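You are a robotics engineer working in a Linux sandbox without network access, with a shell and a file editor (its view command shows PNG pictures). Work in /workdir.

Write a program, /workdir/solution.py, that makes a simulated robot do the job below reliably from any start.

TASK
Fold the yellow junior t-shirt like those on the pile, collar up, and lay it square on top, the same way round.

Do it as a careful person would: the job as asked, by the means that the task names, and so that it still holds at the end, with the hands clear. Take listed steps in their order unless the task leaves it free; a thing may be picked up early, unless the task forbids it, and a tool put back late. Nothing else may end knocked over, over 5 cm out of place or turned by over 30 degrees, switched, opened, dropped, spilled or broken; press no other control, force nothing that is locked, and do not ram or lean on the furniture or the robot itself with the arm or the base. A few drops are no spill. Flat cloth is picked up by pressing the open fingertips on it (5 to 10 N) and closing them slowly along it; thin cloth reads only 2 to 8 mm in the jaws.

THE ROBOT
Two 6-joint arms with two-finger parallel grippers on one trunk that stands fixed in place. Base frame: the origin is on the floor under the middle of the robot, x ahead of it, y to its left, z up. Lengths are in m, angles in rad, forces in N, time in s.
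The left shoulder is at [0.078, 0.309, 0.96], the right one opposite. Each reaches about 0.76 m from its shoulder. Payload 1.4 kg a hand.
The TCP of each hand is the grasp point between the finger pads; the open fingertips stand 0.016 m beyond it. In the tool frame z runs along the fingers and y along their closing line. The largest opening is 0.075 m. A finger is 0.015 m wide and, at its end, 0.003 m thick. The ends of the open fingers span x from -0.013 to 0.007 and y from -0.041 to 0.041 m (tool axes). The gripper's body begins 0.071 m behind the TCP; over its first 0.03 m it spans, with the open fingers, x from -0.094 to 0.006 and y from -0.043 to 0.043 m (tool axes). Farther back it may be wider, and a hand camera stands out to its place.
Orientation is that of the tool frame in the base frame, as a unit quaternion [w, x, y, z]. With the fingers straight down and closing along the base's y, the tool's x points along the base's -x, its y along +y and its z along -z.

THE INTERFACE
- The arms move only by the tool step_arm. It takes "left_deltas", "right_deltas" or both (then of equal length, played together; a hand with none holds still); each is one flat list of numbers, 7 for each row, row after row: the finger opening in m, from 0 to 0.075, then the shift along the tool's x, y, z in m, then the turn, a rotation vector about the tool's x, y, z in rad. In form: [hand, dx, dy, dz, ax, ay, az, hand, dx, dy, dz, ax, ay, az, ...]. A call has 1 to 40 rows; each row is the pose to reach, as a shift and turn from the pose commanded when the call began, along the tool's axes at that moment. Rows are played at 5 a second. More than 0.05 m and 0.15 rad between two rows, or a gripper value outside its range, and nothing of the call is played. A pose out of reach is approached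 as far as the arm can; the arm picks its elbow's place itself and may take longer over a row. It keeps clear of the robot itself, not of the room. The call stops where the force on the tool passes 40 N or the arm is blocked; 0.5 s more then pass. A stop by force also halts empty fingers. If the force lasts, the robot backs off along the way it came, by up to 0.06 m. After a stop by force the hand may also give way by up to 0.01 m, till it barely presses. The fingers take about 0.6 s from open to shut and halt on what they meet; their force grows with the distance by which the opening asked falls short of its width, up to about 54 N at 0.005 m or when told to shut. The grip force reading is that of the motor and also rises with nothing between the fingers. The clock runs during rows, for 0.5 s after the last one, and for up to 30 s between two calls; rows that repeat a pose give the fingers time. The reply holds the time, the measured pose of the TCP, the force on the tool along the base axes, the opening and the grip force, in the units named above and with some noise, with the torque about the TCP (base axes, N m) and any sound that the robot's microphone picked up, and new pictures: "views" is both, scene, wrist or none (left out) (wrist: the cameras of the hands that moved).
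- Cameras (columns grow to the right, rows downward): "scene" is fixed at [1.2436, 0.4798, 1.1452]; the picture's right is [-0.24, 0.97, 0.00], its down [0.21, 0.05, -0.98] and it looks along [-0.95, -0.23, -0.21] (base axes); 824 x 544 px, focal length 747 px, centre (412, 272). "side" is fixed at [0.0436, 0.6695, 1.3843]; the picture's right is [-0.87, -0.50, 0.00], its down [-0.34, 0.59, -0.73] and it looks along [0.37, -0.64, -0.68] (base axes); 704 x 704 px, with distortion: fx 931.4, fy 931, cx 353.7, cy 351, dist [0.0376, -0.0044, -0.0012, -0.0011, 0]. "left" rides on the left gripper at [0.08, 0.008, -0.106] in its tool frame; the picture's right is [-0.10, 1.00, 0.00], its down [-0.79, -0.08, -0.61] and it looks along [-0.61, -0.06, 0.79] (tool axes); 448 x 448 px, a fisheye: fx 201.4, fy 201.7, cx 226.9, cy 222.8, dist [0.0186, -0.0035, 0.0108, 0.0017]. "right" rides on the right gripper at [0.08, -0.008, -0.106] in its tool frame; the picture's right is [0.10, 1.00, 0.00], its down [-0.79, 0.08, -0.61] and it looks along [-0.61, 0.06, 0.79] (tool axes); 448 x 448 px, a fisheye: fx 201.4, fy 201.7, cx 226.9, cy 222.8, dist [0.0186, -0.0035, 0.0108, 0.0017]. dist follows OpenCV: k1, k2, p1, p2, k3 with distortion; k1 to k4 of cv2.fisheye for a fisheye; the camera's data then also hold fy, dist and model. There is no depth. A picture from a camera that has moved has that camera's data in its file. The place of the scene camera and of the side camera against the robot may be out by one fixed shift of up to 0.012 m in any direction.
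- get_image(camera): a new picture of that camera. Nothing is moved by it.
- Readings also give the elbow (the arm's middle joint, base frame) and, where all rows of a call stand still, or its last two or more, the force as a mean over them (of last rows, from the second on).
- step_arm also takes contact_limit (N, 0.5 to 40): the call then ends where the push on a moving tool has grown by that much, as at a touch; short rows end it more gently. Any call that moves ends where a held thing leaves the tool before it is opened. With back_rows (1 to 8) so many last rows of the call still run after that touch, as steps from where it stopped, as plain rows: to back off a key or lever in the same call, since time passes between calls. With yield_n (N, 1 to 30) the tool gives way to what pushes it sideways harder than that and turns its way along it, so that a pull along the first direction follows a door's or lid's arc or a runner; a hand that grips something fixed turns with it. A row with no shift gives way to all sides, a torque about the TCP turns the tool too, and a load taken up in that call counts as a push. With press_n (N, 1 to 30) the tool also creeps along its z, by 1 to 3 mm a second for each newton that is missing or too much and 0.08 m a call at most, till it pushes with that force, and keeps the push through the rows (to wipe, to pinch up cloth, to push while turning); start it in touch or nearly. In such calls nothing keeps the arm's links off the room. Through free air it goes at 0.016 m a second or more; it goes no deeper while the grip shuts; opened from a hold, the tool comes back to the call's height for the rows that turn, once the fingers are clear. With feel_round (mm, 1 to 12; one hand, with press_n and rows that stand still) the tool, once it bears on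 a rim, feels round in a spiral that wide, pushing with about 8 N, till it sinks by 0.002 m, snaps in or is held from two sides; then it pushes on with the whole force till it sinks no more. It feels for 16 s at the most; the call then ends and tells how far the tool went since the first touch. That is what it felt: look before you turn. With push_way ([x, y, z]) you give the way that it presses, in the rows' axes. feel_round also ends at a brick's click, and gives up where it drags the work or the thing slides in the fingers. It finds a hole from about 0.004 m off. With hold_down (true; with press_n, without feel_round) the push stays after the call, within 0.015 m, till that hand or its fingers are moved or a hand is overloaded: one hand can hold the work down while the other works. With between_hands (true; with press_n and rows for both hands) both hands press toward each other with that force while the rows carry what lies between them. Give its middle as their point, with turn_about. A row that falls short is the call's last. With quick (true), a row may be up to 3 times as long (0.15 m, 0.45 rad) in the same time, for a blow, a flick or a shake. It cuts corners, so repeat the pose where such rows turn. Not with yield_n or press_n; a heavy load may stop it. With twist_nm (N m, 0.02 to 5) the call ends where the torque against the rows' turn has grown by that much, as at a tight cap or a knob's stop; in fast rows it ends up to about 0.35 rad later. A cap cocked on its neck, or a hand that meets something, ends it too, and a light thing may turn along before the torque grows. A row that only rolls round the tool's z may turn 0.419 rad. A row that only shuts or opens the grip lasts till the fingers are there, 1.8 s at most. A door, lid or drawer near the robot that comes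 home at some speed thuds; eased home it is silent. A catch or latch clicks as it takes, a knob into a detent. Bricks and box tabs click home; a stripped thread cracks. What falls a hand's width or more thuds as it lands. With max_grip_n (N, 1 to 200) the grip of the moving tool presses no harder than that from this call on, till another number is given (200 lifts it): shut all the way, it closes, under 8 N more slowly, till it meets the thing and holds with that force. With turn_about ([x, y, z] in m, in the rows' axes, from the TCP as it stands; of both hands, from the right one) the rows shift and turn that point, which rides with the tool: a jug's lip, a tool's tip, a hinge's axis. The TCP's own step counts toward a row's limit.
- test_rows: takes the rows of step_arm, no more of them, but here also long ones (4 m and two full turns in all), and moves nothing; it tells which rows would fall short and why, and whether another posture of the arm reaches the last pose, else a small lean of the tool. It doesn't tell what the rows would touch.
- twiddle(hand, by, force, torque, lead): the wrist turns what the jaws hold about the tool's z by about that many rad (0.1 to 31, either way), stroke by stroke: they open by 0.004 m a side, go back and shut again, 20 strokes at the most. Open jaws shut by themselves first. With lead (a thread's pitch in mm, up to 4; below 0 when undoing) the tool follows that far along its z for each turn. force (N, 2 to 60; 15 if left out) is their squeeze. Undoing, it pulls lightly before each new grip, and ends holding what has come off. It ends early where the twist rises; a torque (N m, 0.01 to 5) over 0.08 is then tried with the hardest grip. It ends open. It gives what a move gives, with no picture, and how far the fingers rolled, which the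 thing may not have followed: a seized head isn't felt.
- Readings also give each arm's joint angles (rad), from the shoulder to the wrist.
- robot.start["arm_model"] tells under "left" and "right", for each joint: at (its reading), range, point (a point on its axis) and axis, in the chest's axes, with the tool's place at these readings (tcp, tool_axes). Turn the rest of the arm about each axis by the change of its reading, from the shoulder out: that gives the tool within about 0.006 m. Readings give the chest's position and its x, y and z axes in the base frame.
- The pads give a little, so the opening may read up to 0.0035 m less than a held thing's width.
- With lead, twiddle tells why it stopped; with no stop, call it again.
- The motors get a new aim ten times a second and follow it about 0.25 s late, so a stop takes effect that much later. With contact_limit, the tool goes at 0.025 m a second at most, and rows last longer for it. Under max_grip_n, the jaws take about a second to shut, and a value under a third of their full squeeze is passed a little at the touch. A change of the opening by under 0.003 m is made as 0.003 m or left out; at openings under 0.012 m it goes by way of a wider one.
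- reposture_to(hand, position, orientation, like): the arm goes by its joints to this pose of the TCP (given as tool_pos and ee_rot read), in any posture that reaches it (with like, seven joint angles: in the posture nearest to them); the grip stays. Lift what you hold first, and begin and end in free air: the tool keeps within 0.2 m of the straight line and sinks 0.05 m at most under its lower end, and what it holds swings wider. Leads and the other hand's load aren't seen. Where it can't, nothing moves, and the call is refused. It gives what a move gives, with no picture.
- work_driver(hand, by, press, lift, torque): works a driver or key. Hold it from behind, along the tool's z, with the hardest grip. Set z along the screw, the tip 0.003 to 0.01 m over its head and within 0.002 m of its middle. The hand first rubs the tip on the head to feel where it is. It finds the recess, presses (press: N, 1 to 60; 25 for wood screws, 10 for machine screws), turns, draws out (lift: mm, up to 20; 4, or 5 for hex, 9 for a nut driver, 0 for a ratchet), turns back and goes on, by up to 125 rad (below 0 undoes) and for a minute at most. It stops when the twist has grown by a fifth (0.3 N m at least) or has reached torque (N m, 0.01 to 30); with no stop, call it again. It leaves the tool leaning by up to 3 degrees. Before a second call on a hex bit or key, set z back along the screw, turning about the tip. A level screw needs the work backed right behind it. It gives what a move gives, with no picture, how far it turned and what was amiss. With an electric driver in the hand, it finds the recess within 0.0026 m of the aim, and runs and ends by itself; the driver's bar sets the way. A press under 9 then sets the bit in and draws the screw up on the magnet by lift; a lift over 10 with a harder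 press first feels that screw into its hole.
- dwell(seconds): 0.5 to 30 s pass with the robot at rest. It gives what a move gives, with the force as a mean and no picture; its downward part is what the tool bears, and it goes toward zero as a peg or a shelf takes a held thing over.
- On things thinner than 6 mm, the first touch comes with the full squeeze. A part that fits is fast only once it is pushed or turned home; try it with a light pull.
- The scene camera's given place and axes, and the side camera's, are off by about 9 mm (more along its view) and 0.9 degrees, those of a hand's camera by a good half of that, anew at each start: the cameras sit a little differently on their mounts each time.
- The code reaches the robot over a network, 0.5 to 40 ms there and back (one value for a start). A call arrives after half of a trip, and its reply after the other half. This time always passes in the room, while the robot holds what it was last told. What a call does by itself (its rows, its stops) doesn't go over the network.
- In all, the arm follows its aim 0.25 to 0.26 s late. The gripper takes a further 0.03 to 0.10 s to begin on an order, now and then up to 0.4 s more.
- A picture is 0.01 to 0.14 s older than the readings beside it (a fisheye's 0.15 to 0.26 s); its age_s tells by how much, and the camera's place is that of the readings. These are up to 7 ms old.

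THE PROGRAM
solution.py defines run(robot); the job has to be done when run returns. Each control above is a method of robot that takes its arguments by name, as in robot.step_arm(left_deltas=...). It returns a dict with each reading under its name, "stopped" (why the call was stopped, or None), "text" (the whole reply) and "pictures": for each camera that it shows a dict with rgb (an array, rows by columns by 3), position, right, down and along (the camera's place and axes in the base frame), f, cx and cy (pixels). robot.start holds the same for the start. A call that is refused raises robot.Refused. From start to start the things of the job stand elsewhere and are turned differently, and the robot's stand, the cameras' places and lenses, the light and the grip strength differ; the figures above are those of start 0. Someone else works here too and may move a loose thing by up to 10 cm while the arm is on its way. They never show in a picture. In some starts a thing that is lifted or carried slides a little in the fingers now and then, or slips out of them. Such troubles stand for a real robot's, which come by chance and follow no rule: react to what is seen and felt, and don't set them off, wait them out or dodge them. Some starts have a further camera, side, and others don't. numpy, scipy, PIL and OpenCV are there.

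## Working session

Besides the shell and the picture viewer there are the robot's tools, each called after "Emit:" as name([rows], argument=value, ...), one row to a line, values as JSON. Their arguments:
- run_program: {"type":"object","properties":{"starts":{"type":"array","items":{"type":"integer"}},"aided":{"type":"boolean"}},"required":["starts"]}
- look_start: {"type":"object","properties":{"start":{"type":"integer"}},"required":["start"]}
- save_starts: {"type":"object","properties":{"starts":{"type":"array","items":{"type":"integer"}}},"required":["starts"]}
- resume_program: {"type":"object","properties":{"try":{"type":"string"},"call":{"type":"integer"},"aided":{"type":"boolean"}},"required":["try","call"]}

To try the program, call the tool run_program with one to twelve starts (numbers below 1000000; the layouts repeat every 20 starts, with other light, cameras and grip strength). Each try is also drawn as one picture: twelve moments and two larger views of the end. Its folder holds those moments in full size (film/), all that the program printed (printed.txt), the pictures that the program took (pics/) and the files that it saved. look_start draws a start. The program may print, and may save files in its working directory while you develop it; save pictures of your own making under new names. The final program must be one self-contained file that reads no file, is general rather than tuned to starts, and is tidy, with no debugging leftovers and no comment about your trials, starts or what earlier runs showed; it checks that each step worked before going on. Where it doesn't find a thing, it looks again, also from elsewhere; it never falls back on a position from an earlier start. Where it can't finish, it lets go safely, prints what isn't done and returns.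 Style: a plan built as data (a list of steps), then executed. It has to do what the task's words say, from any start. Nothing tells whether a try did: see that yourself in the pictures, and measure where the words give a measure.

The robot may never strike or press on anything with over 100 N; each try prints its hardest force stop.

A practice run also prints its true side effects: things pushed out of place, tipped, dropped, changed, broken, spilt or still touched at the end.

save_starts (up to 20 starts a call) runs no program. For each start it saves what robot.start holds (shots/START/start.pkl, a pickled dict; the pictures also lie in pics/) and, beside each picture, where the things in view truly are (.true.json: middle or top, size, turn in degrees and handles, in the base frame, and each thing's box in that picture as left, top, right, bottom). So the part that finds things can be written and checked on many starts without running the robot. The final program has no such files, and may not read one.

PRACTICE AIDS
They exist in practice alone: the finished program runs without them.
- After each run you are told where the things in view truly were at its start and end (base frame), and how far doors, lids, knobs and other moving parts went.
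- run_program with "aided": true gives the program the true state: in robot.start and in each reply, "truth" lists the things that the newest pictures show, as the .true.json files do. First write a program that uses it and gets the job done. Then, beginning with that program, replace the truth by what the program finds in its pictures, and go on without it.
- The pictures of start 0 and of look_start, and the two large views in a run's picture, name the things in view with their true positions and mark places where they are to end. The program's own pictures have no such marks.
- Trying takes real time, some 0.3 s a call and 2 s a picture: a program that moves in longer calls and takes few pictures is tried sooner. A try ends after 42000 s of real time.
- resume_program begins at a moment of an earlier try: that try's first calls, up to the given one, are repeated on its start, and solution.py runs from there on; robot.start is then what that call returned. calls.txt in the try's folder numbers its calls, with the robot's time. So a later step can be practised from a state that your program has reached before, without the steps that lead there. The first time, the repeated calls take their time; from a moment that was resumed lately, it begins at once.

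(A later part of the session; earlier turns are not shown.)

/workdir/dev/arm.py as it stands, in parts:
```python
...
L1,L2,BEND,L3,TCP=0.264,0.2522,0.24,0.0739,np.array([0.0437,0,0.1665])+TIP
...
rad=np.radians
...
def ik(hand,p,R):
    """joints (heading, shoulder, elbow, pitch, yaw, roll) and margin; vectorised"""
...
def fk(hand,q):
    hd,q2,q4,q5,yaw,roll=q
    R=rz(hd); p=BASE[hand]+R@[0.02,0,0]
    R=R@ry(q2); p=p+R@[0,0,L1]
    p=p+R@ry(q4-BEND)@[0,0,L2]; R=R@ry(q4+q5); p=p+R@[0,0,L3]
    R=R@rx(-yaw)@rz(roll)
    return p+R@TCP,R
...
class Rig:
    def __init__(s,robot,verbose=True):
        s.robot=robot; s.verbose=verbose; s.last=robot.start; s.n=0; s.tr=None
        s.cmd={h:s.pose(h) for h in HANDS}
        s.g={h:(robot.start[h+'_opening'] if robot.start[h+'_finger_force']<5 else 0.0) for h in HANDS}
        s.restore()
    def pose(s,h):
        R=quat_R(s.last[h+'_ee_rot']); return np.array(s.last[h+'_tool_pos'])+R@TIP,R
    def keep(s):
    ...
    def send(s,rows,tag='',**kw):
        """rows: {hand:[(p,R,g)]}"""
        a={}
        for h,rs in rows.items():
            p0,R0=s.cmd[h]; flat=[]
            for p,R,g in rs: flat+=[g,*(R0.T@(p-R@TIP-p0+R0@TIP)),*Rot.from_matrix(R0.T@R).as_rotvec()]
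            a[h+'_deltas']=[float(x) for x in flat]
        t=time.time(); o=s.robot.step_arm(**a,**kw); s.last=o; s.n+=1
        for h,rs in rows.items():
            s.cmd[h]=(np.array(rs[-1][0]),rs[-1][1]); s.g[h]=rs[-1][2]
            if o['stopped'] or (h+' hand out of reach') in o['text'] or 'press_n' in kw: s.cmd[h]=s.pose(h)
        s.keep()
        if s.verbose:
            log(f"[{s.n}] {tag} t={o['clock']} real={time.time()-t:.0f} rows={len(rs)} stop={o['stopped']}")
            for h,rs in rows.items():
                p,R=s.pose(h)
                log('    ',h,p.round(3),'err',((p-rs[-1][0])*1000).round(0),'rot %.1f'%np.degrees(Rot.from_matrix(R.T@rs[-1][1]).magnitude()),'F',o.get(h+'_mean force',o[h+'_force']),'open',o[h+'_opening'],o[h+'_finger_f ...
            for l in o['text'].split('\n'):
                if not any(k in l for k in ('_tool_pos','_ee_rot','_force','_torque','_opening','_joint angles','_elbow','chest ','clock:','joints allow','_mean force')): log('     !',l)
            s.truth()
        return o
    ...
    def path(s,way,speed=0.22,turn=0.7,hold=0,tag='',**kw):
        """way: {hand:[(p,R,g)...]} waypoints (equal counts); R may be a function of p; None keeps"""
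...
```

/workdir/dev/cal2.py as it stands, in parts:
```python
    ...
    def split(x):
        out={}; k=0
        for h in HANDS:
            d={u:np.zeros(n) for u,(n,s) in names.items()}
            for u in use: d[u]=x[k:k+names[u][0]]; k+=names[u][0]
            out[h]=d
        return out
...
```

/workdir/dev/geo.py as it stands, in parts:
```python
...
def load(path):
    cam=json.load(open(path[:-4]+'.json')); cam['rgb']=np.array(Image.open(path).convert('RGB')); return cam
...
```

View /workdir/v/s.png

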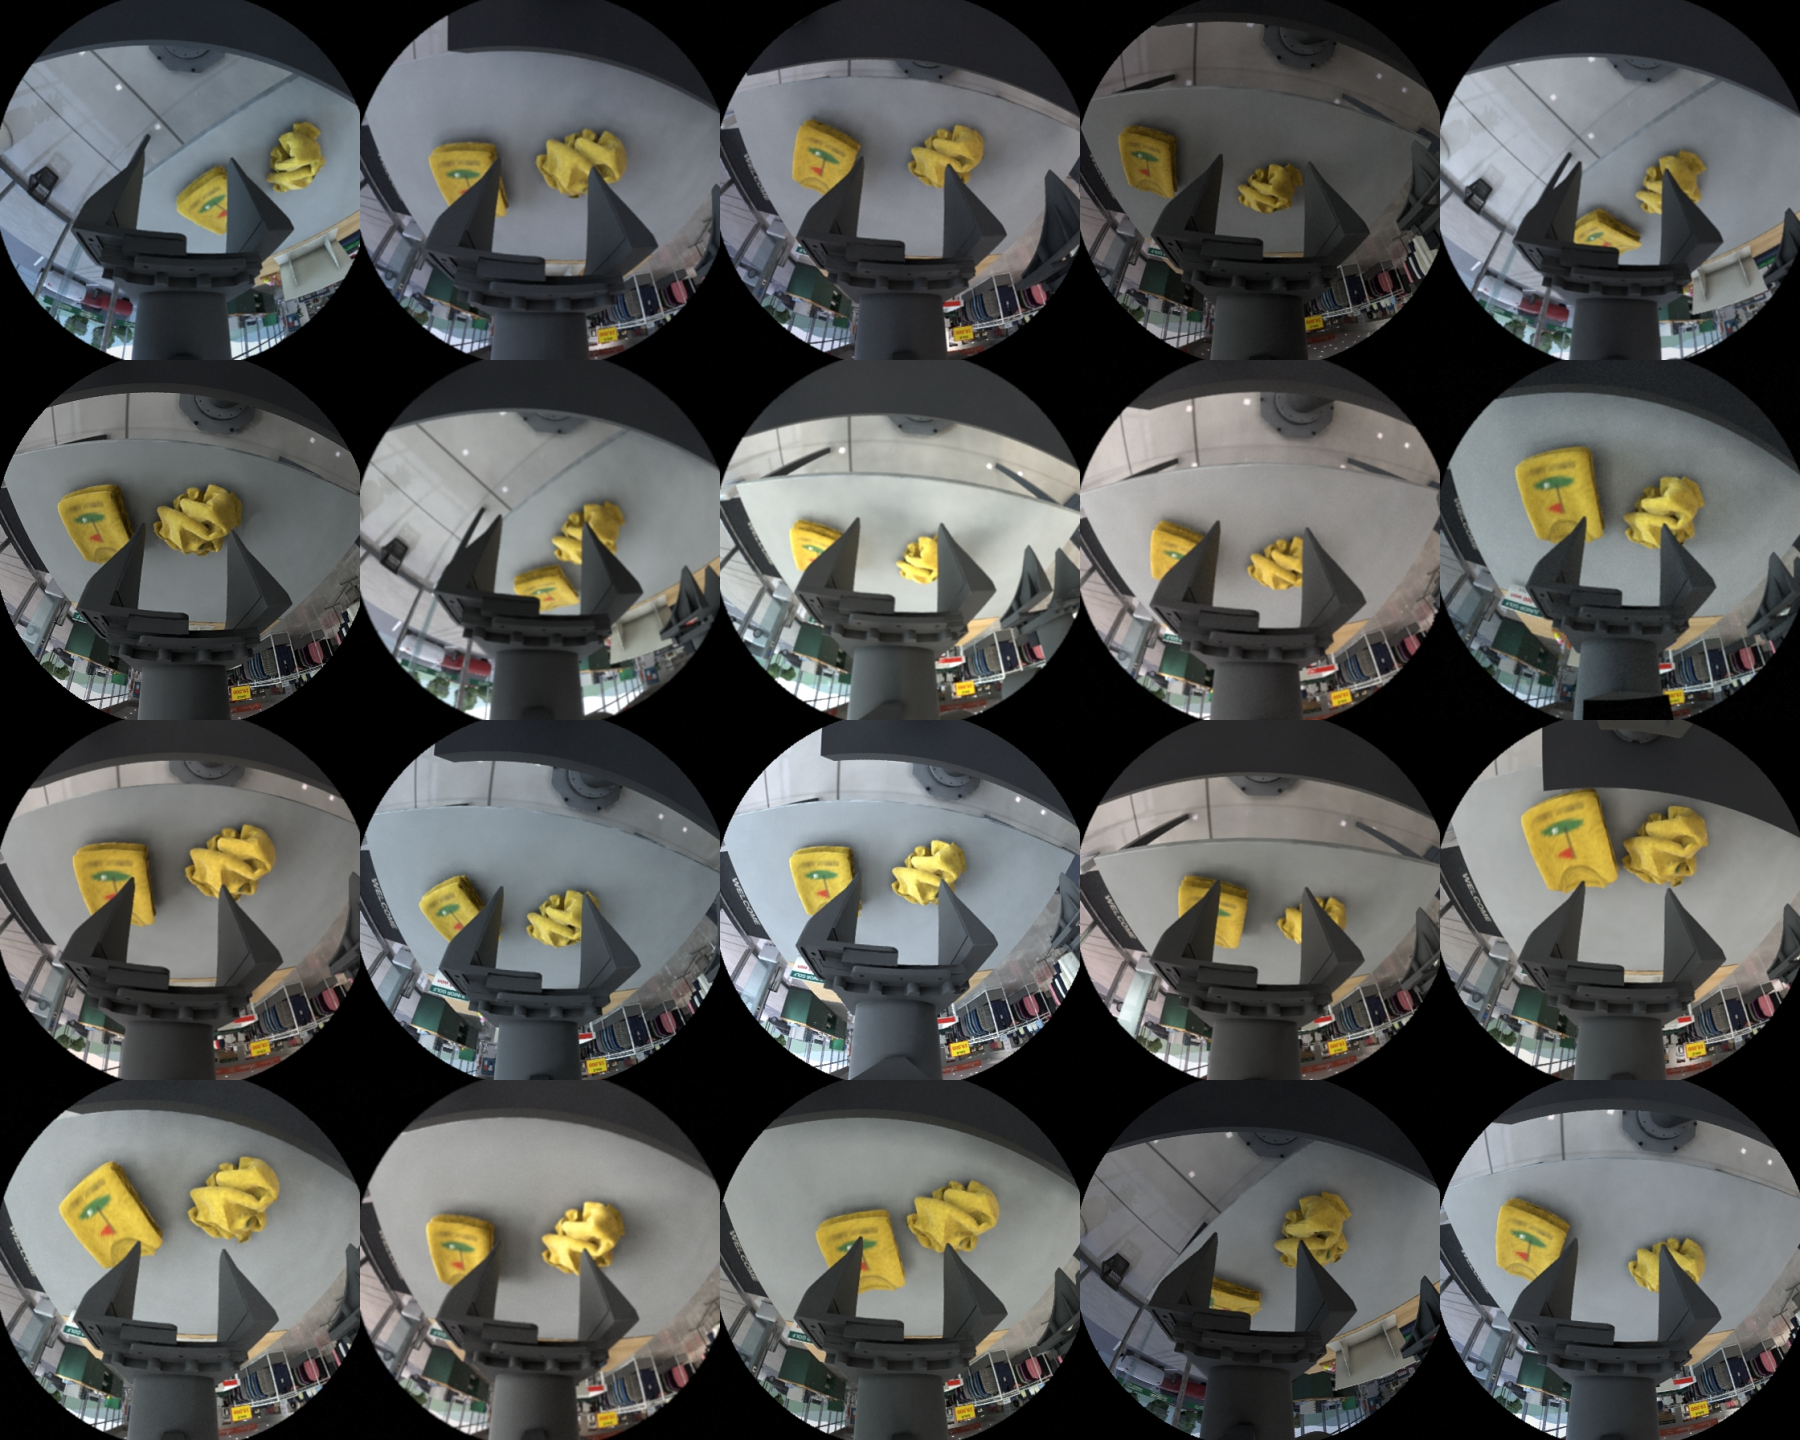

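```bash
cd /workdir; df -h . | tail -1; du -sh runs; mkdir -p src; cat > src/a_head.py <<'E'
"""Fold the loose t-shirt like those on the pile and lay it square on top."""
from collections import namedtuple

import cv2
import numpy as np
from numpy import radians as rad
from scipy import ndimage
from scipy.optimize import least_squares, minimize
from scipy.spatial.transform import Rotation

HANDS = ("left", "right")
TABLE = 0.738  # height of the table top
TRAVEL = 0.90  # fingertips at this height clear all that lies on the table
UP = np.array([0.0, 0.0, 1.0])

Pose = namedtuple("Pose", "tip frame")


class Setback(Exception):
    """A step did not work; the job may be taken up again from what is seen."""


def unit(angle):
    return np.array([np.cos(angle), np.sin(angle), 0.0])


def at(point, z):
    return np.array([point[0], point[1], z])


def bearing(vector):
    return np.arctan2(vector[1], vector[0])


def wrap(angle):
    return (angle + np.pi) % (2 * np.pi) - np.pi


def turn(axis, angle):
    """Rotation matrices about the base axis 0, 1 or 2."""
    angle = np.asarray(angle, float)
    i, j = (axis + 1) % 3, (axis + 2) % 3
    matrix = np.zeros(angle.shape + (3, 3))
    matrix[..., axis, axis] = 1
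    matrix[..., i, i] = matrix[..., j, j] = np.cos(angle)
    matrix[..., j, i] = np.sin(angle)
    matrix[..., i, j] = -np.sin(angle)
    return matrix


def spin(vector):
    """Rotation matrices from rotation vectors."""
    vector = np.asarray(vector, float)
    return Rotation.from_rotvec(vector.reshape(-1, 3)).as_matrix().reshape(vector.shape + (3,))


def rotvec(first, second):
    """The turn from one frame to another, in the axes of the first."""
    return Rotation.from_matrix(np.swapaxes(first, -1, -2) @ second).as_rotvec()


def downward(yaw, tilt=0.0, toward=None):
    """Fingers down, the camera looking along yaw; then the tips swung by tilt toward a heading."""
    toward = yaw if toward is None else toward
    return turn(2, toward) @ turn(1, -tilt) @ turn(2, yaw - toward) @ np.diag([-1.0, 1.0, -1.0])


def abreast(middle, ahead, width, lean=0.0, tilt=0.0):
    """Both hands side by side, cameras outward, the tips leaning together and tilted ahead."""
    swing = spin(-tilt * unit(ahead + np.pi / 2))
    return {hand: Pose(middle + side * width / 2 * unit(ahead + np.pi / 2),
                       swing @ downward(ahead - side * np.pi / 2, lean))
            for hand, side in zip(HANDS, (1, -1))}
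E
cat > src/b_arm.py <<'E'
# ---------------------------------------------------------------- the arms

class Arm:
    """Kinematics of one arm. Joints: heading, shoulder, elbow, wrist pitch, wrist yaw, roll."""

    UPPER, FORE, BEND, WRIST, SHOULDER = 0.264, 0.2522, 0.24, 0.0739, 0.02
    TIP = np.array([-0.003, 0.0, 0.016])  # fingertip from the TCP, tool axes
    HAND = np.array([0.0437, 0.0, 0.1665]) + TIP  # fingertip from the wrist
    LOW = np.array([-2.5, -1.5, 0.0, -1.536, -1.536, -2.059])
    HIGH = np.array([2.5, 2.059, 3.054, 1.536, 1.536, 2.059])
    STIFFNESS = np.array([46.0, 70.0, 65.0, 20.0, 10.0, 4.0])
    # Outermost points of the hand from the fingertip: camera, rail ends, motor.
    CORNERS = np.array([[0.086, 0, -0.138], [-0.037, 0.065, -0.116], [-0.037, -0.065, -0.116],
                        [-0.087, 0, -0.116]])
    # The arm as balls: link, centre in the link's axes, radius.
    BALLS = np.array([
        (0, 0, 0, .12, .04), (0, 0, 0, .2, .046), (0, 0, 0, .273, .062),
        (1, -.035, 0, .06, .062), (1, -.032, 0, .121, .04), (1, 0, 0, .186, .036),
        (2, 0, 0, .013, .048), (2, 0, 0, .083, .036), (2, -.069, 0, .076, .034),
        (3, -.047, 0, -.14, .034), (3, -.05, .03, -.095, .028), (3, -.05, -.03, -.095, .028),
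        (3, -.085, 0, -.095, .02), (3, .085, 0, -.13, .018), (3, -.02, 0, -.05, .022),
        (3, 0, 0, -.01, .01)])
    # Errors found by calibration: joint zeros, sag under weight, camera turn, camera shift.
    USUAL = np.r_[np.zeros(6), rad([0, 0.25, -1.3, 0.6, 0.5, 0]), np.zeros(6)]
    SPREAD = np.r_[[0.04] * 6, rad([0.01, 0.1, 0.4, 0.3, 0.5, 0.3]), [0.007] * 3, [0.003] * 3]

    def __init__(self, hand):
        self.base = np.array([0.06, 0.3 if hand == "left" else -0.3, 0.96])
        self.errors = self.USUAL.copy()

    def links(self, q):
        """Origin and frame of upper arm, forearm, wrist and hand (the last at the fingertip)."""
        heading = turn(2, q[..., 0])
        upper = heading @ turn(1, q[..., 1])
        fore = upper @ turn(1, q[..., 2] - self.BEND)
        wrist = upper @ turn(1, q[..., 2] + q[..., 3])
        tool = wrist @ turn(0, -q[..., 4]) @ turn(2, q[..., 5])
        shoulder = self.base + self.SHOULDER * heading[..., 0]
        elbow = shoulder + self.UPPER * upper[..., 2]
        hinge = elbow + self.FORE * fore[..., 2]
        tip = hinge + self.WRIST * wrist[..., 2] + tool @ self.HAND
        return [Pose(shoulder, upper), Pose(elbow, fore), Pose(hinge, wrist), Pose(tip, tool)]

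    def pose(self, q):
        return self.links(q)[3]

    def solve(self, tip, frame):
        """Joints for a pose, and the arm's length that is left to spare."""
        wrist = tip - frame @ self.HAND - self.base
        heading = np.arctan2(wrist[..., 1], wrist[..., 0])
        local = turn(2, -heading) @ frame
        pitch = np.arctan2(local[..., 0, 2], local[..., 2, 2]) % (2 * np.pi)
        local = turn(1, -pitch) @ local
        yaw = np.arcsin(np.clip(local[..., 1, 2], -1, 1))
        roll = np.arctan2(-local[..., 0, 1], local[..., 0, 0])
        out = np.hypot(wrist[..., 0], wrist[..., 1]) - self.SHOULDER - self.WRIST * np.sin(pitch)
        up = wrist[..., 2] - self.WRIST * np.cos(pitch)
        span = np.hypot(out, up)
        bend = np.arccos(np.clip((span ** 2 - self.UPPER ** 2 - self.FORE ** 2)
                                 / (2 * self.UPPER * self.FORE), -1, 1))
        shoulder = np.arctan2(out, up) - np.arctan2(self.FORE * np.sin(bend),
                                                    self.UPPER + self.FORE * np.cos(bend))
        elbow = bend + self.BEND
        q = np.stack([heading, shoulder, elbow, pitch - shoulder - elbow, yaw, roll], -1)
        return q, self.UPPER + self.FORE - span

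    def freedom(self, q, spare, tip, frame):
        """How far a posture is from joint limits, full stretch and the robot's own beam."""
        read = q - self.errors[:6]
        limits = np.minimum(read - self.LOW, self.HIGH - read).min(-1)
        points = tip[..., None, :] + np.vstack([self.CORNERS, np.zeros(3)]) @ np.swapaxes(frame, -1, -2)
        beam = np.maximum(points[..., 0] - 0.185, abs(points[..., 1]) - 0.53).min(-1)
        return np.minimum(limits, 8 * np.minimum(spare, beam))

    def postures(self, tip, frame):
        """Joints, frames and freedom for poses, the roll being given up where it runs out."""
        roll = self.solve(tip, frame)[0][..., 5] - self.errors[5]
        frame = frame @ turn(2, np.clip(roll, -1.93, 1.93) - roll)
        q, spare = self.solve(tip, frame)
        return q, frame, self.freedom(q, spare, np.broadcast_to(tip, q.shape[:-1] + (3,)), frame)

    def balls(self, q):
        links = self.links(q)
        return np.stack([links[int(b[0])].tip + links[int(b[0])].frame @ b[1:4] for b in self.BALLS], -2)

    def axes(self, q):
        """A point on each joint's axis, and its direction."""
        upper, fore, wrist, hand = self.links(q)
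        centre = wrist.tip + self.WRIST * wrist.frame[..., 2]
        across = upper.frame[..., 1]
        return (np.stack([self.base + 0 * centre, upper.tip, fore.tip, wrist.tip, centre, centre], -2),
                np.stack([UP + 0 * centre, across, across, across, -wrist.frame[..., 0],
                          hand.frame[..., 2]], -2))

    def torques(self, q, point, force):
        points, directions = self.axes(q)
        return (np.cross(point[..., None, :] - points, force) * directions).sum(-1)

    def weight(self, q):
        """The torque of the arm's weight in each joint, as a share of its usual size."""
        points = self.axes(q)[0]
        hand = points[..., 4, :] + self.pose(q).frame @ [0.005, 0, 0.05]
        masses = [(points[..., 1:3, :].mean(-2), 1.4, 2), (points[..., 2:4, :].mean(-2), 1.0, 3),
                  (points[..., 4, :], 0.8, 4), (hand, 0.7, 6)]
        total = sum(self.torques(q, centre, -9.8 * mass * UP) * (np.arange(6) < borne_by)
                    for centre, mass, borne_by in masses)
        return total / [1, 8, 5, 1, 0.5, 0.5]

    def misreading(self, q):
        """True joint angles less those that the motors read."""
        return self.errors[:6] + self.errors[6:12] * self.weight(q)

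    def as_read(self, q):
        return q - self.misreading(q - self.misreading(q))

    def pressing(self, q, force):
        """The aim under which the soft arm stays at q and presses down with that force."""
        return q + self.torques(q, self.pose(q).tip, -force * UP) / self.STIFFNESS


def gap(left, right):
    """Clearance between two arms given as balls."""
    radii = Arm.BALLS[:, 4]
    distance = np.linalg.norm(left[..., :, None, :] - right[..., None, :, :], axis=-1)
    return (distance - radii[:, None] - radii).min((-1, -2))


class Motion:
    """Moves the arms. Poses are true ones; what the motors are told is corrected for their errors."""

    LEANS = rad(np.array([(out, side) for out in np.arange(-40, 105, 4) for side in np.arange(-32, 33, 8)]))
    GAP = 0.028

    def __init__(self, robot):
        self.robot = robot
        self.reply = robot.start
        self.arms = {hand: Arm(hand) for hand in HANDS}
        self.aim = {hand: self.reading(hand) for hand in HANDS}
        self.jaws = {hand: min(0.075, self.opening(hand)) for hand in HANDS}

    def reading(self, hand):
        w, x, y, z = self.reply[hand + "_ee_rot"]
        frame = Rotation.from_quat([x, y, z, w]).as_matrix()
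        return self.arms[hand].solve(self.reply[hand + "_tool_pos"] + frame @ Arm.TIP, frame)[0]

    def opening(self, hand):
        return self.reply[hand + "_opening"]

    def aimed(self, hand):
        return self.aim[hand] + self.arms[hand].misreading(self.aim[hand])

    def reached(self, hand):
        q = self.reading(hand)
        return q + self.arms[hand].misreading(q)

    def pose(self, hand):
        return self.arms[hand].pose(self.aimed(hand))

    def lag(self, hand):
        return self.arms[hand].pose(self.reached(hand)).tip - self.pose(hand).tip

    def play(self, rows, jaws=None, views="none", **options):
        """Send rows of joint angles; jaws is one opening, or one for each row."""
        count = len(next(iter(rows.values())))
        for first in range(0, count, 40):
            part = slice(first, first + 40)
            deltas, ends = {}, {}
            for hand, q in rows.items():
                arm = self.arms[hand]
                aims = arm.as_read(np.asarray(q)[part])
                openings = np.broadcast_to(self.jaws[hand] if jaws is None else jaws, count)[part]
                start, poses = arm.pose(self.aim[hand]), arm.pose(aims)
                shift = (poses.tip - start.tip - (poses.frame - start.frame) @ Arm.TIP) @ start.frame
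                table = np.column_stack([openings, shift, rotvec(start.frame, poses.frame)])
                deltas[hand + "_deltas"] = table.ravel().tolist()
                ends[hand] = aims[-1], float(openings[-1])
            self.reply = self.robot.step_arm(views=views if first + 40 >= count else "none",
                                             **deltas, **options)
            failed = self.reply["stopped"] or "out of reach" in self.reply["text"]
            for hand, (aim, opening) in ends.items():
                self.aim[hand] = self.reading(hand) if failed else aim
                self.jaws[hand] = opening
            if failed:
                raise Setback(f"a move ended early ({self.reply['stopped'] or 'out of reach'})")

    def follow(self, paths, speed, hold=0, **options):
        """Play closely spaced joint paths at a steady pace."""
        pace = 1e-6
        for hand, q in paths.items():
            tip, frame = self.arms[hand].pose(q)
            shifts = np.linalg.norm(np.diff(tip - frame @ Arm.TIP, axis=0), axis=1)
            turns = np.linalg.norm(rotvec(frame[:-1], frame[1:]), axis=1)
            pace = np.maximum(pace, np.maximum(shifts / (speed / 5), turns / 0.13))
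        clock = np.r_[0, np.cumsum(pace)]
        count = int(np.ceil(clock[-1]))
        times = np.arange(1, count + hold + 1) / count * clock[-1]
        self.play({hand: np.column_stack([np.interp(times, clock, joint) for joint in q.T])
                   for hand, q in paths.items()}, **options)

    def options(self, hand, pose, level, before=None):
        """Postures that lean away from a pose, with the cost of each."""
        arm = self.arms[hand]
        heading = bearing(pose.tip - arm.base)
        leans = self.LEANS @ [unit(heading - np.pi / 2), unit(heading)]
        q, frame, freedom = arm.postures(pose.tip, spin(leans) @ pose.frame)
        lowest = pose.tip[2] + (frame[:, 2] @ Arm.CORNERS.T).min(-1)
        fault = 40 * np.maximum(0, 0.1 - freedom) + 150 * np.maximum(0, TABLE + 0.025 - lowest)
        cost = self.LEANS ** 2 @ [1, 1.5] + level * frame[:, 2, 1] ** 2 + fault
        if before is not None:
            cost = cost + 0.3 * ((q - before) ** 2).sum(-1)
        return q, cost

    def choose(self, poses, level=0.0, before=None):
        """Joints nearest to the poses that are within reach and keep the arms apart, and their cost."""
        best = []
        for hand in HANDS:
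            if hand in poses:
                q, cost = self.options(hand, poses[hand], level, before and before[hand])
                order = np.argsort(cost)[:60]
                best.append((q[order], cost[order]))
            else:
                best.append((self.aimed(hand)[None], np.zeros(1)))
        for count in (1, 60):
            left, right = (self.arms[hand].balls(q[:count]) for hand, (q, _) in zip(HANDS, best))
            tight = np.maximum(0, self.GAP - gap(left[:, None], right[None]))
            if not tight.any():
                break
        total = best[0][1][:count, None] + best[1][1][None, :count] + 150 * tight
        picks = np.unravel_index(total.argmin(), total.shape)
        return {hand: q[i] for hand, (q, _), i in zip(HANDS, best, picks) if hand in poses}, total.min()

    def carry(self, waypoints, speed=0.15, **options):
        """Move the fingertips along straight lines through waypoints, each a pose for each hand."""
        last = {hand: self.pose(hand) for hand in waypoints[0]}
        chosen = [{hand: self.aimed(hand) for hand in last}]
        for goal in waypoints:
            shifts = {hand: goal[hand].tip - last[hand].tip for hand in last}
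            turns = {hand: rotvec(last[hand].frame, goal[hand].frame) for hand in last}
            count = int(max(np.linalg.norm(shifts[hand]) / 0.03 + np.linalg.norm(turns[hand]) / 0.25
                            for hand in last)) + 1
            for share in np.arange(1, count + 1) / count:
                poses = {hand: Pose(tip + share * shifts[hand], frame @ spin(share * turns[hand]))
                         for hand, (tip, frame) in last.items()}
                chosen.append(self.choose(poses, before=chosen[-1])[0])
            last = goal
        self.follow({hand: np.array([q[hand] for q in chosen]) for hand in last}, speed, **options)

    def shift(self, shifts, speed=0.15, **options):
        """Move hands by a vector each, without turning them."""
        poses = {hand: self.pose(hand) for hand in shifts}
        self.carry([{hand: Pose(tip + shifts[hand], frame) for hand, (tip, frame) in poses.items()}],
                   speed, **options)

    def glide(self, poses, level=0.0, **options):
        """Go through free air by the joints, on a route that keeps the arms apart and off the work."""
        start = {hand: self.aimed(hand) for hand in HANDS}
        goal = {**start, **self.choose(poses, level)[0]}
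        parked = {hand: arm.solve(arm.base + [0.33, 0, 0], downward(0))[0] for hand, arm in self.arms.items()}
        detours = [[], [{**start, "left": goal["left"]}], [{**start, "right": goal["right"]}],
                   [{**start, "left": parked["left"]}, {**goal, "left": parked["left"]}],
                   [{**start, "right": parked["right"]}, {**goal, "right": parked["right"]}], [parked]]
        routes = []
        for detour in detours:
            stops = [start, *detour, goal]
            paths = {hand: np.vstack([np.linspace(a[hand], b[hand], 30) for a, b in zip(stops, stops[1:])])
                     for hand in HANDS}
            routes.append((self.hazard(paths), len(routes), paths))
            if routes[-1][0] < 0.002:
                break
        paths = min(routes)[2]
        self.follow({hand: q for hand, q in paths.items() if hand in poses or np.ptp(q, axis=0).any()},
                    0.22, **options)

    def hazard(self, paths):
        """By how much a route comes too near the other arm, the robot's beam or the work."""
        def worse(values, enough):
            return max(0, min(enough, values[0], values[-1]) - values.min())

        total = worse(gap(*(self.arms[hand].balls(paths[hand]) for hand in HANDS)), self.GAP)
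        for hand, q in paths.items():
            tip, frame = self.arms[hand].pose(q)
            total += worse(tip[:, 2], TRAVEL - 0.03) + worse(self.arms[hand].freedom(q, 1, tip, frame), 0.05)
        return total
E
cat > dev/build.py <<'E'
"""join src/*.py into dev/main.py"""
import glob
s='\n\n'.join(open(f).read() for f in sorted(glob.glob('/workdir/src/*.py')))
open('/workdir/dev/main.py','w').write(s)
E
cat > dev/spy.py <<'E'
"""dev only: robot proxy that logs calls and keeps pictures"""
import time,pickle,zlib,numpy as np
def log(*a):
    with open('log.txt','a') as f: print(*a,file=f)
class Spy:
    def __init__(s,robot): s.r=robot; s.start=robot.start; s.Refused=robot.Refused; s.m=None; s.n=0; s.truth=robot.start.get('truth')
    def __getattr__(s,name):
        f=getattr(s.r,name)
        def call(**kw):
            t=time.time(); o=f(**kw); s.n+=1
            if o.get('truth'): s.truth=o['truth']
            if 'clock' in o and name!='test_rows':
                rows=max([len(v)//7 for k,v in kw.items() if k.endswith('_deltas')]+[0])
                log(f"  [{s.n}] {name} t={o['clock']} real={time.time()-t:.0f} rows={rows} stop={o.get('stopped')}",
                  *[f"{h[0]}:{np.round(o[h+'_tool_pos'],3).tolist()} F{np.round(o.get(h+'_mean force',o[h+'_force'])).astype(int).tolist()} g{o[h+'_opening']}" for h in('left','right') if h+'_deltas' in kw or kw.get('hand')==h])
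                for l in o['text'].split('\n'):
                    if any(k in l for k in('out of reach','short','sound','thud')): log('     !',l[:300])
            return o
        return call
E
cat > solution.py <<'E'
import sys,os,pickle; sys.path.insert(0,'/workdir/dev')
from main import *
from spy import *
def run(robot):
    robot=Spy(robot); m=Motion(robot); D=[]
    S=[((.42,-.14,.97),0,0,0),((.50,-.26,.98),95,15,0),((.56,-.24,1.08),15,50,15),((.42,-.42,.99),-15,20,-105),((.42,-.36,.97),-105,0,0),((.33,-.2,.93),50,20,100),((.6,-.2,.95),-60,35,10)]
    for p,y,t,w in S:
        m.glide({h:Pose(np.array(p)*[1,s,1],downward(s*rad(y),rad(t),s*rad(w))) for h,s in zip(HANDS,(-1,1))},jaws=.015,hold=2,views='wrist')
        for h in HANDS:
            c=dict(m.reply['pictures'][h]); c['rgb']=cv2.imencode('.png',c['rgb'])[1]
            D.append((h,c,{k:m.reading(k) for k in HANDS}))
    o=robot.get_image(camera='scene')
    pickle.dump((D,robot.start['truth']+m.reply['truth']+o['truth']),open('survey.pkl','wb'))
E
python3 dev/build.py; cd dev; python3 - <<'E'
from main import *
import arm,time
a=Arm('left'); q=np.array([-.4,.3,1.7,1.0,.3,.5]); print(a.pose(q).tip,arm.fk('left',q)[0],a.solve(*a.pose(q)),a.misreading(q))
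print(a.pressing(q,8)-q, arm.ik('left',*arm.pressing('left',*a.pose(q),np.array([0,0,-8.])))[0]-q)
import pickle
class R:
    start=pickle.load(open('/workdir/shots/3/start.pkl','rb'))
    def step_arm(s,**k): print({a:len(b)//7 for a,b in k.items() if 'delt' in a}); return {**s.start,'text':''}
m=Motion(R())
S=[((.42,-.14,.97),0,0,0),((.50,-.26,.98),95,15,0),((.56,-.24,1.08),15,50,15),((.42,-.42,.99),-15,20,-105),((.42,-.36,.97),-105,0,0),((.33,-.2,.93),50,20,100),((.6,-.2,.95),-60,35,10)]
for p,y,t,w in S:
    P={h:Pose(np.array(p)*[1,s,1],downward(s*rad(y),rad(t),s*rad(w))) for h,s in zip(HANDS,(-1,1))}
    t0=time.time(); q,c=m.choose(P); m.glide(P); print(np.degrees(q['right']).round(),round(c,2),round(time.time()-t0,2))
E
```

```text
/dev/vda        252G  2.3G   79G   3% /
597M	runs
[0.40563664 0.2326606  0.91967949] [0.40563664 0.2326606  0.91967949] (array([-0.4,  0.3,  1.7,  1. ,  0.3,  0.5]), np.float64(0.13146049229057838)) [ 0.          0.00407457 -0.02279804  0.00177039 -0.00202287  0.        ]
[ 0.          0.03709436  0.03034564 -0.00045641 -0.05747782 -0.02640653] [-5.55111512e-17  3.70943341e-02  3.03454557e-02 -4.56901681e-04
 -5.74784875e-02 -2.64065225e-02]
{'left_deltas': 5, 'right_deltas': 5}
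[22. 29. 67. 77.  0. 22.] 0.04 0.01
{'left_deltas': 13, 'right_deltas': 13}
[ 12.  24.  74.  67.  -3. -84.] 0.0 0.01
{'left_deltas': 12, 'right_deltas': 12}
[ 4. 16. 74. 41.  8. -7.] 0.0 0.01
{'left_deltas': 9, 'right_deltas': 9}
[ -9.  27.  66.  81. -21.   6.] 0.04 0.01
{'left_deltas': 13, 'right_deltas': 13}
[-16.  20.  79.  81.   0.  89.] 0.0 0.01
{'left_deltas': 21, 'right_deltas': 21}
[ 13.  10. 102.  67.  20. -37.] 0.0 0.01
{'left_deltas': 15, 'right_deltas': 15}
[ 6. 33. 74. 38.  2. 67.] 0.0 0.01
```

Emit:
run_program(starts=[0,1,2,3,4,5,6,7,8,9], aided=true)

```text
start 0: the program ran to its end; ended at 25 s after 8 calls; force stops 0; side effects: none; picture: runs/056_start0/film.png
truly, at the start (base frame, m): yellow junior t-shirt middle [0.365, 0.343, 0.77], its own corners (two of the hem, then the upper outer ends) [[0.351, 0.309, 0.742], [0.389, 0.337, 0.742], [0.456, 0.342, 0.741], [0.277, 0.381, 0.741]], the middle of its top edge [0.379, 0.406, 0.741], 21% lying open; folded yellow t-shirt middle [0.538, 0.168, 0.792], turned -35.0 degrees; folded yellow t-shirt middle [0.534, 0.172, 0.771], turned -33.0 degrees; folded yellow t-shirt middle [0.542, 0.174, 0.75], turned -36.0 degrees
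truly, at the end (base frame, m): yellow junior t-shirt middle [0.365, 0.343, 0.77], its own corners (two of the hem, then the upper outer ends) [[0.351, 0.309, 0.742], [0.389, 0.337, 0.742], [0.456, 0.342, 0.741], [0.277, 0.381, 0.741]], the middle of its top edge [0.379, 0.406, 0.741], 21% lying open; folded yellow t-shirt middle [0.538, 0.168, 0.792], turned -35.0 degrees; folded yellow t-shirt middle [0.534, 0.172, 0.771], turned -33.0 degrees; folded yellow t-shirt middle [0.542, 0.174, 0.75], turned -36.0 degrees

start 1: the program ran to its end; ended at 24 s after 8 calls; force stops 0; side effects: none; picture: runs/056_start1/film.png
truly, at the start (base frame, m): yellow junior t-shirt middle [0.387, -0.19, 0.77], its own corners (two of the hem, then the upper outer ends) [[0.351, -0.183, 0.742], [0.386, -0.215, 0.742], [0.403, -0.28, 0.741], [0.408, -0.097, 0.741]], the middle of its top edge [0.452, -0.192, 0.741], 21% lying open; folded yellow t-shirt middle [0.47, -0.466, 0.792], turned -83.0 degrees; folded yellow t-shirt middle [0.471, -0.461, 0.771], turned -82.0 degrees; folded yellow t-shirt middle [0.478, -0.468, 0.75], turned -85.0 degrees
truly, at the end (base frame, m): yellow junior t-shirt middle [0.387, -0.19, 0.77], its own corners (two of the hem, then the upper outer ends) [[0.351, -0.183, 0.742], [0.386, -0.215, 0.742], [0.403, -0.28, 0.741], [0.408, -0.097, 0.741]], the middle of its top edge [0.452, -0.192, 0.741], 21% lying open; folded yellow t-shirt middle [0.47, -0.466, 0.792], turned -83.0 degrees; folded yellow t-shirt middle [0.471, -0.461, 0.771], turned -82.0 degrees; folded yellow t-shirt middle [0.478, -0.468, 0.75], turned -85.0 degrees

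start 2: the program ran to its end; ended at 24 s after 8 calls; force stops 0; side effects: none; picture: runs/056_start2/film.png
truly, at the start (base frame, m): yellow junior t-shirt middle [0.389, 0.029, 0.77], its own corners (two of the hem, then the upper outer ends) [[0.353, 0.024, 0.742], [0.397, 0.006, 0.742], [0.436, -0.049, 0.741], [0.376, 0.124, 0.741]], the middle of its top edge [0.451, 0.051, 0.741], 20% lying open; folded yellow t-shirt middle [0.436, -0.319, 0.792], turned -114.0 degrees; folded yellow t-shirt middle [0.433, -0.317, 0.771], turned -113.0 degrees; folded yellow t-shirt middle [0.436, -0.323, 0.75], turned -115.0 degrees
truly, at the end (base frame, m): yellow junior t-shirt middle [0.389, 0.029, 0.77], its own corners (two of the hem, then the upper outer ends) [[0.353, 0.024, 0.742], [0.397, 0.006, 0.742], [0.436, -0.049, 0.741], [0.376, 0.124, 0.741]], the middle of its top edge [0.451, 0.051, 0.741], 20% lying open; folded yellow t-shirt middle [0.436, -0.319, 0.792], turned -114.0 degrees; folded yellow t-shirt middle [0.433, -0.317, 0.771], turned -113.0 degrees; folded yellow t-shirt middle [0.436, -0.323, 0.75], turned -115.0 degrees

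start 3: the program ran to its end; ended at 24 s after 8 calls; force stops 0; side effects: none; picture: runs/056_start3/film.png
truly, at the start (base frame, m): yellow junior t-shirt middle [0.59, -0.16, 0.77], its own corners (two of the hem, then the upper outer ends) [[0.555, -0.171, 0.742], [0.601, -0.181, 0.742], [0.648, -0.231, 0.741], [0.563, -0.068, 0.741]], the middle of its top edge [0.648, -0.13, 0.741], 21% lying open; folded yellow t-shirt middle [0.514, -0.533, 0.792], turned -102.0 degrees; folded yellow t-shirt middle [0.512, -0.54, 0.771], turned -101.0 degrees
truly, at the end (base frame, m): yellow junior t-shirt middle [0.59, -0.16, 0.77], its own corners (two of the hem, then the upper outer ends) [[0.555, -0.171, 0.742], [0.601, -0.181, 0.742], [0.648, -0.231, 0.741], [0.563, -0.068, 0.741]], the middle of its top edge [0.648, -0.13, 0.741], 21% lying open; folded yellow t-shirt middle [0.514, -0.533, 0.792], turned -102.0 degrees; folded yellow t-shirt middle [0.512, -0.54, 0.771], turned -101.0 degrees; folded yellow t-shirt middle [0.517, -0.545, 0.75], turned -103.0 degrees

start 4: the program ran to its end; ended at 24 s after 8 calls; force stops 0; side effects: none; picture: runs/056_start4/film.png
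truly, at the start (base frame, m): yellow junior t-shirt middle [0.45, 0.074, 0.77], its own corners (two of the hem, then the upper outer ends) [[0.423, 0.049, 0.742], [0.469, 0.059, 0.742], [0.532, 0.033, 0.741], [0.387, 0.146, 0.741]], the middle of its top edge [0.49, 0.125, 0.741], 20% lying open
truly, at the end (base frame, m): yellow junior t-shirt middle [0.45, 0.074, 0.77], its own corners (two of the hem, then the upper outer ends) [[0.423, 0.049, 0.742], [0.469, 0.059, 0.742], [0.532, 0.033, 0.741], [0.387, 0.146, 0.741]], the middle of its top edge [0.49, 0.125, 0.741], 20% lying open; folded yellow t-shirt middle [0.689, -0.09, 0.792], turned -40.0 degrees; folded yellow t-shirt middle [0.686, -0.086, 0.771], turned -38.0 degrees; folded yellow t-shirt middle [0.696, -0.086, 0.75], turned -41.0 degrees

start 5: the program ran to its end; ended at 24 s after 8 calls; force stops 0; side effects: none; picture: runs/056_start5/film.png
truly, at the start (base frame, m): yellow junior t-shirt middle [0.426, -0.106, 0.77], its own corners (two of the hem, then the upper outer ends) [[0.39, -0.107, 0.742], [0.432, -0.129, 0.742], [0.464, -0.189, 0.741], [0.423, -0.01, 0.741]], the middle of its top edge [0.49, -0.091, 0.741], 21% lying open; folded yellow t-shirt middle [0.467, -0.351, 0.792], turned -78.0 degrees; folded yellow t-shirt middle [0.467, -0.347, 0.771], turned -77.0 degrees; folded yellow t-shirt middle [0.475, -0.35, 0.75], turned -80.0 degrees
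truly, at the end (base frame, m): yellow junior t-shirt middle [0.426, -0.106, 0.77], its own corners (two of the hem, then the upper outer ends) [[0.39, -0.107, 0.742], [0.432, -0.129, 0.742], [0.464, -0.189, 0.741], [0.423, -0.01, 0.741]], the middle of its top edge [0.49, -0.091, 0.741], 21% lying open; folded yellow t-shirt middle [0.467, -0.351, 0.792], turned -78.0 degrees; folded yellow t-shirt middle [0.467, -0.347, 0.771], turned -77.0 degrees; folded yellow t-shirt middle [0.475, -0.35, 0.75], turned -80.0 degrees

start 6: the program ran to its end; ended at 24 s after 8 calls; force stops 0; side effects: none; picture: runs/056_start6/film.png
truly, at the start (base frame, m): yellow junior t-shirt middle [0.441, 0.092, 0.77], its own corners (two of the hem, then the upper outer ends) [[0.41, 0.074, 0.742], [0.457, 0.073, 0.742], [0.513, 0.035, 0.741], [0.395, 0.176, 0.741]], the middle of its top edge [0.491, 0.134, 0.741], 21% lying open
truly, at the end (base frame, m): yellow junior t-shirt middle [0.441, 0.092, 0.77], its own corners (two of the hem, then the upper outer ends) [[0.41, 0.074, 0.742], [0.457, 0.073, 0.742], [0.513, 0.035, 0.741], [0.395, 0.176, 0.741]], the middle of its top edge [0.491, 0.134, 0.741], 21% lying open; folded yellow t-shirt middle [0.692, 0.012, 0.792], turned -59.0 degrees; folded yellow t-shirt middle [0.694, 0.006, 0.771], turned -57.0 degrees; folded yellow t-shirt middle [0.701, 0.006, 0.75], turned -60.0 degrees

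start 7: the program ran to its end; ended at 24 s after 8 calls; force stops 0; side effects: none; picture: runs/056_start7/film.png
truly, at the start (base frame, m): yellow junior t-shirt middle [0.558, 0.028, 0.77], its own corners (two of the hem, then the upper outer ends) [[0.527, 0.009, 0.742], [0.574, 0.01, 0.742], [0.632, -0.026, 0.741], [0.509, 0.11, 0.741]], the middle of its top edge [0.606, 0.072, 0.741], 20% lying open; folded yellow t-shirt middle [0.557, -0.33, 0.792], turned -103.0 degrees
truly, at the end (base frame, m): yellow junior t-shirt middle [0.558, 0.028, 0.77], its own corners (two of the hem, then the upper outer ends) [[0.527, 0.009, 0.742], [0.574, 0.01, 0.742], [0.632, -0.026, 0.741], [0.509, 0.11, 0.741]], the middle of its top edge [0.606, 0.072, 0.741], 20% lying open; folded yellow t-shirt middle [0.557, -0.33, 0.792], turned -103.0 degrees; folded yellow t-shirt middle [0.555, -0.336, 0.771], turned -102.0 degrees; folded yellow t-shirt middle [0.559, -0.341, 0.75], turned -105.0 degrees

start 8: the program ran to its end; ended at 24 s after 8 calls; force stops 0; side effects: none; picture: runs/056_start8/film.png
truly, at the start (base frame, m): yellow junior t-shirt middle [0.572, -0.162, 0.77], its own corners (two of the hem, then the upper outer ends) [[0.536, -0.16, 0.742], [0.575, -0.186, 0.742], [0.602, -0.248, 0.741], [0.578, -0.066, 0.741]], the middle of its top edge [0.637, -0.153, 0.741], 21% lying open; folded yellow t-shirt middle [0.553, -0.465, 0.792], turned -115.0 degrees; folded yellow t-shirt middle [0.55, -0.461, 0.771], turned -114.0 degrees; folded yellow t-shirt middle [0.553, -0.468, 0.75], turned -117.0 degrees
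truly, at the end (base frame, m): yellow junior t-shirt middle [0.572, -0.162, 0.77], its own corners (two of the hem, then the upper outer ends) [[0.536, -0.16, 0.742], [0.575, -0.186, 0.742], [0.602, -0.248, 0.741], [0.578, -0.066, 0.741]], the middle of its top edge [0.637, -0.153, 0.741], 21% lying open; folded yellow t-shirt middle [0.553, -0.465, 0.792], turned -115.0 degrees; folded yellow t-shirt middle [0.55, -0.461, 0.771], turned -114.0 degrees; folded yellow t-shirt middle [0.553, -0.468, 0.75], turned -117.0 degrees

start 9: the program ran to its end; ended at 24 s after 8 calls; force stops 0; side effects: none; picture: runs/056_start9/film.png
truly, at the start (base frame, m): yellow junior t-shirt middle [0.399, -0.022, 0.77], its own corners (two of the hem, then the upper outer ends) [[0.367, -0.041, 0.742], [0.415, -0.041, 0.742], [0.471, -0.079, 0.741], [0.352, 0.061, 0.741]], the middle of its top edge [0.449, 0.019, 0.741], 21% lying open; folded yellow t-shirt middle [0.393, -0.268, 0.792], turned -77.0 degrees; folded yellow t-shirt middle [0.393, -0.265, 0.771], turned -76.0 degrees; folded yellow t-shirt middle [0.4, -0.268, 0.75], turned -78.0 degrees
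truly, at the end (base frame, m): yellow junior t-shirt middle [0.399, -0.022, 0.77], its own corners (two of the hem, then the upper outer ends) [[0.367, -0.041, 0.742], [0.415, -0.041, 0.742], [0.471, -0.079, 0.741], [0.352, 0.061, 0.741]], the middle of its top edge [0.449, 0.019, 0.741], 21% lying open; folded yellow t-shirt middle [0.393, -0.268, 0.792], turned -77.0 degrees; folded yellow t-shirt middle [0.393, -0.265, 0.771], turned -76.0 degrees; folded yellow t-shirt middle [0.4, -0.268, 0.75], turned -78.0 degrees; junior price sign middle [0.85, -0.47, 0.805], turned -90.0 degrees
```

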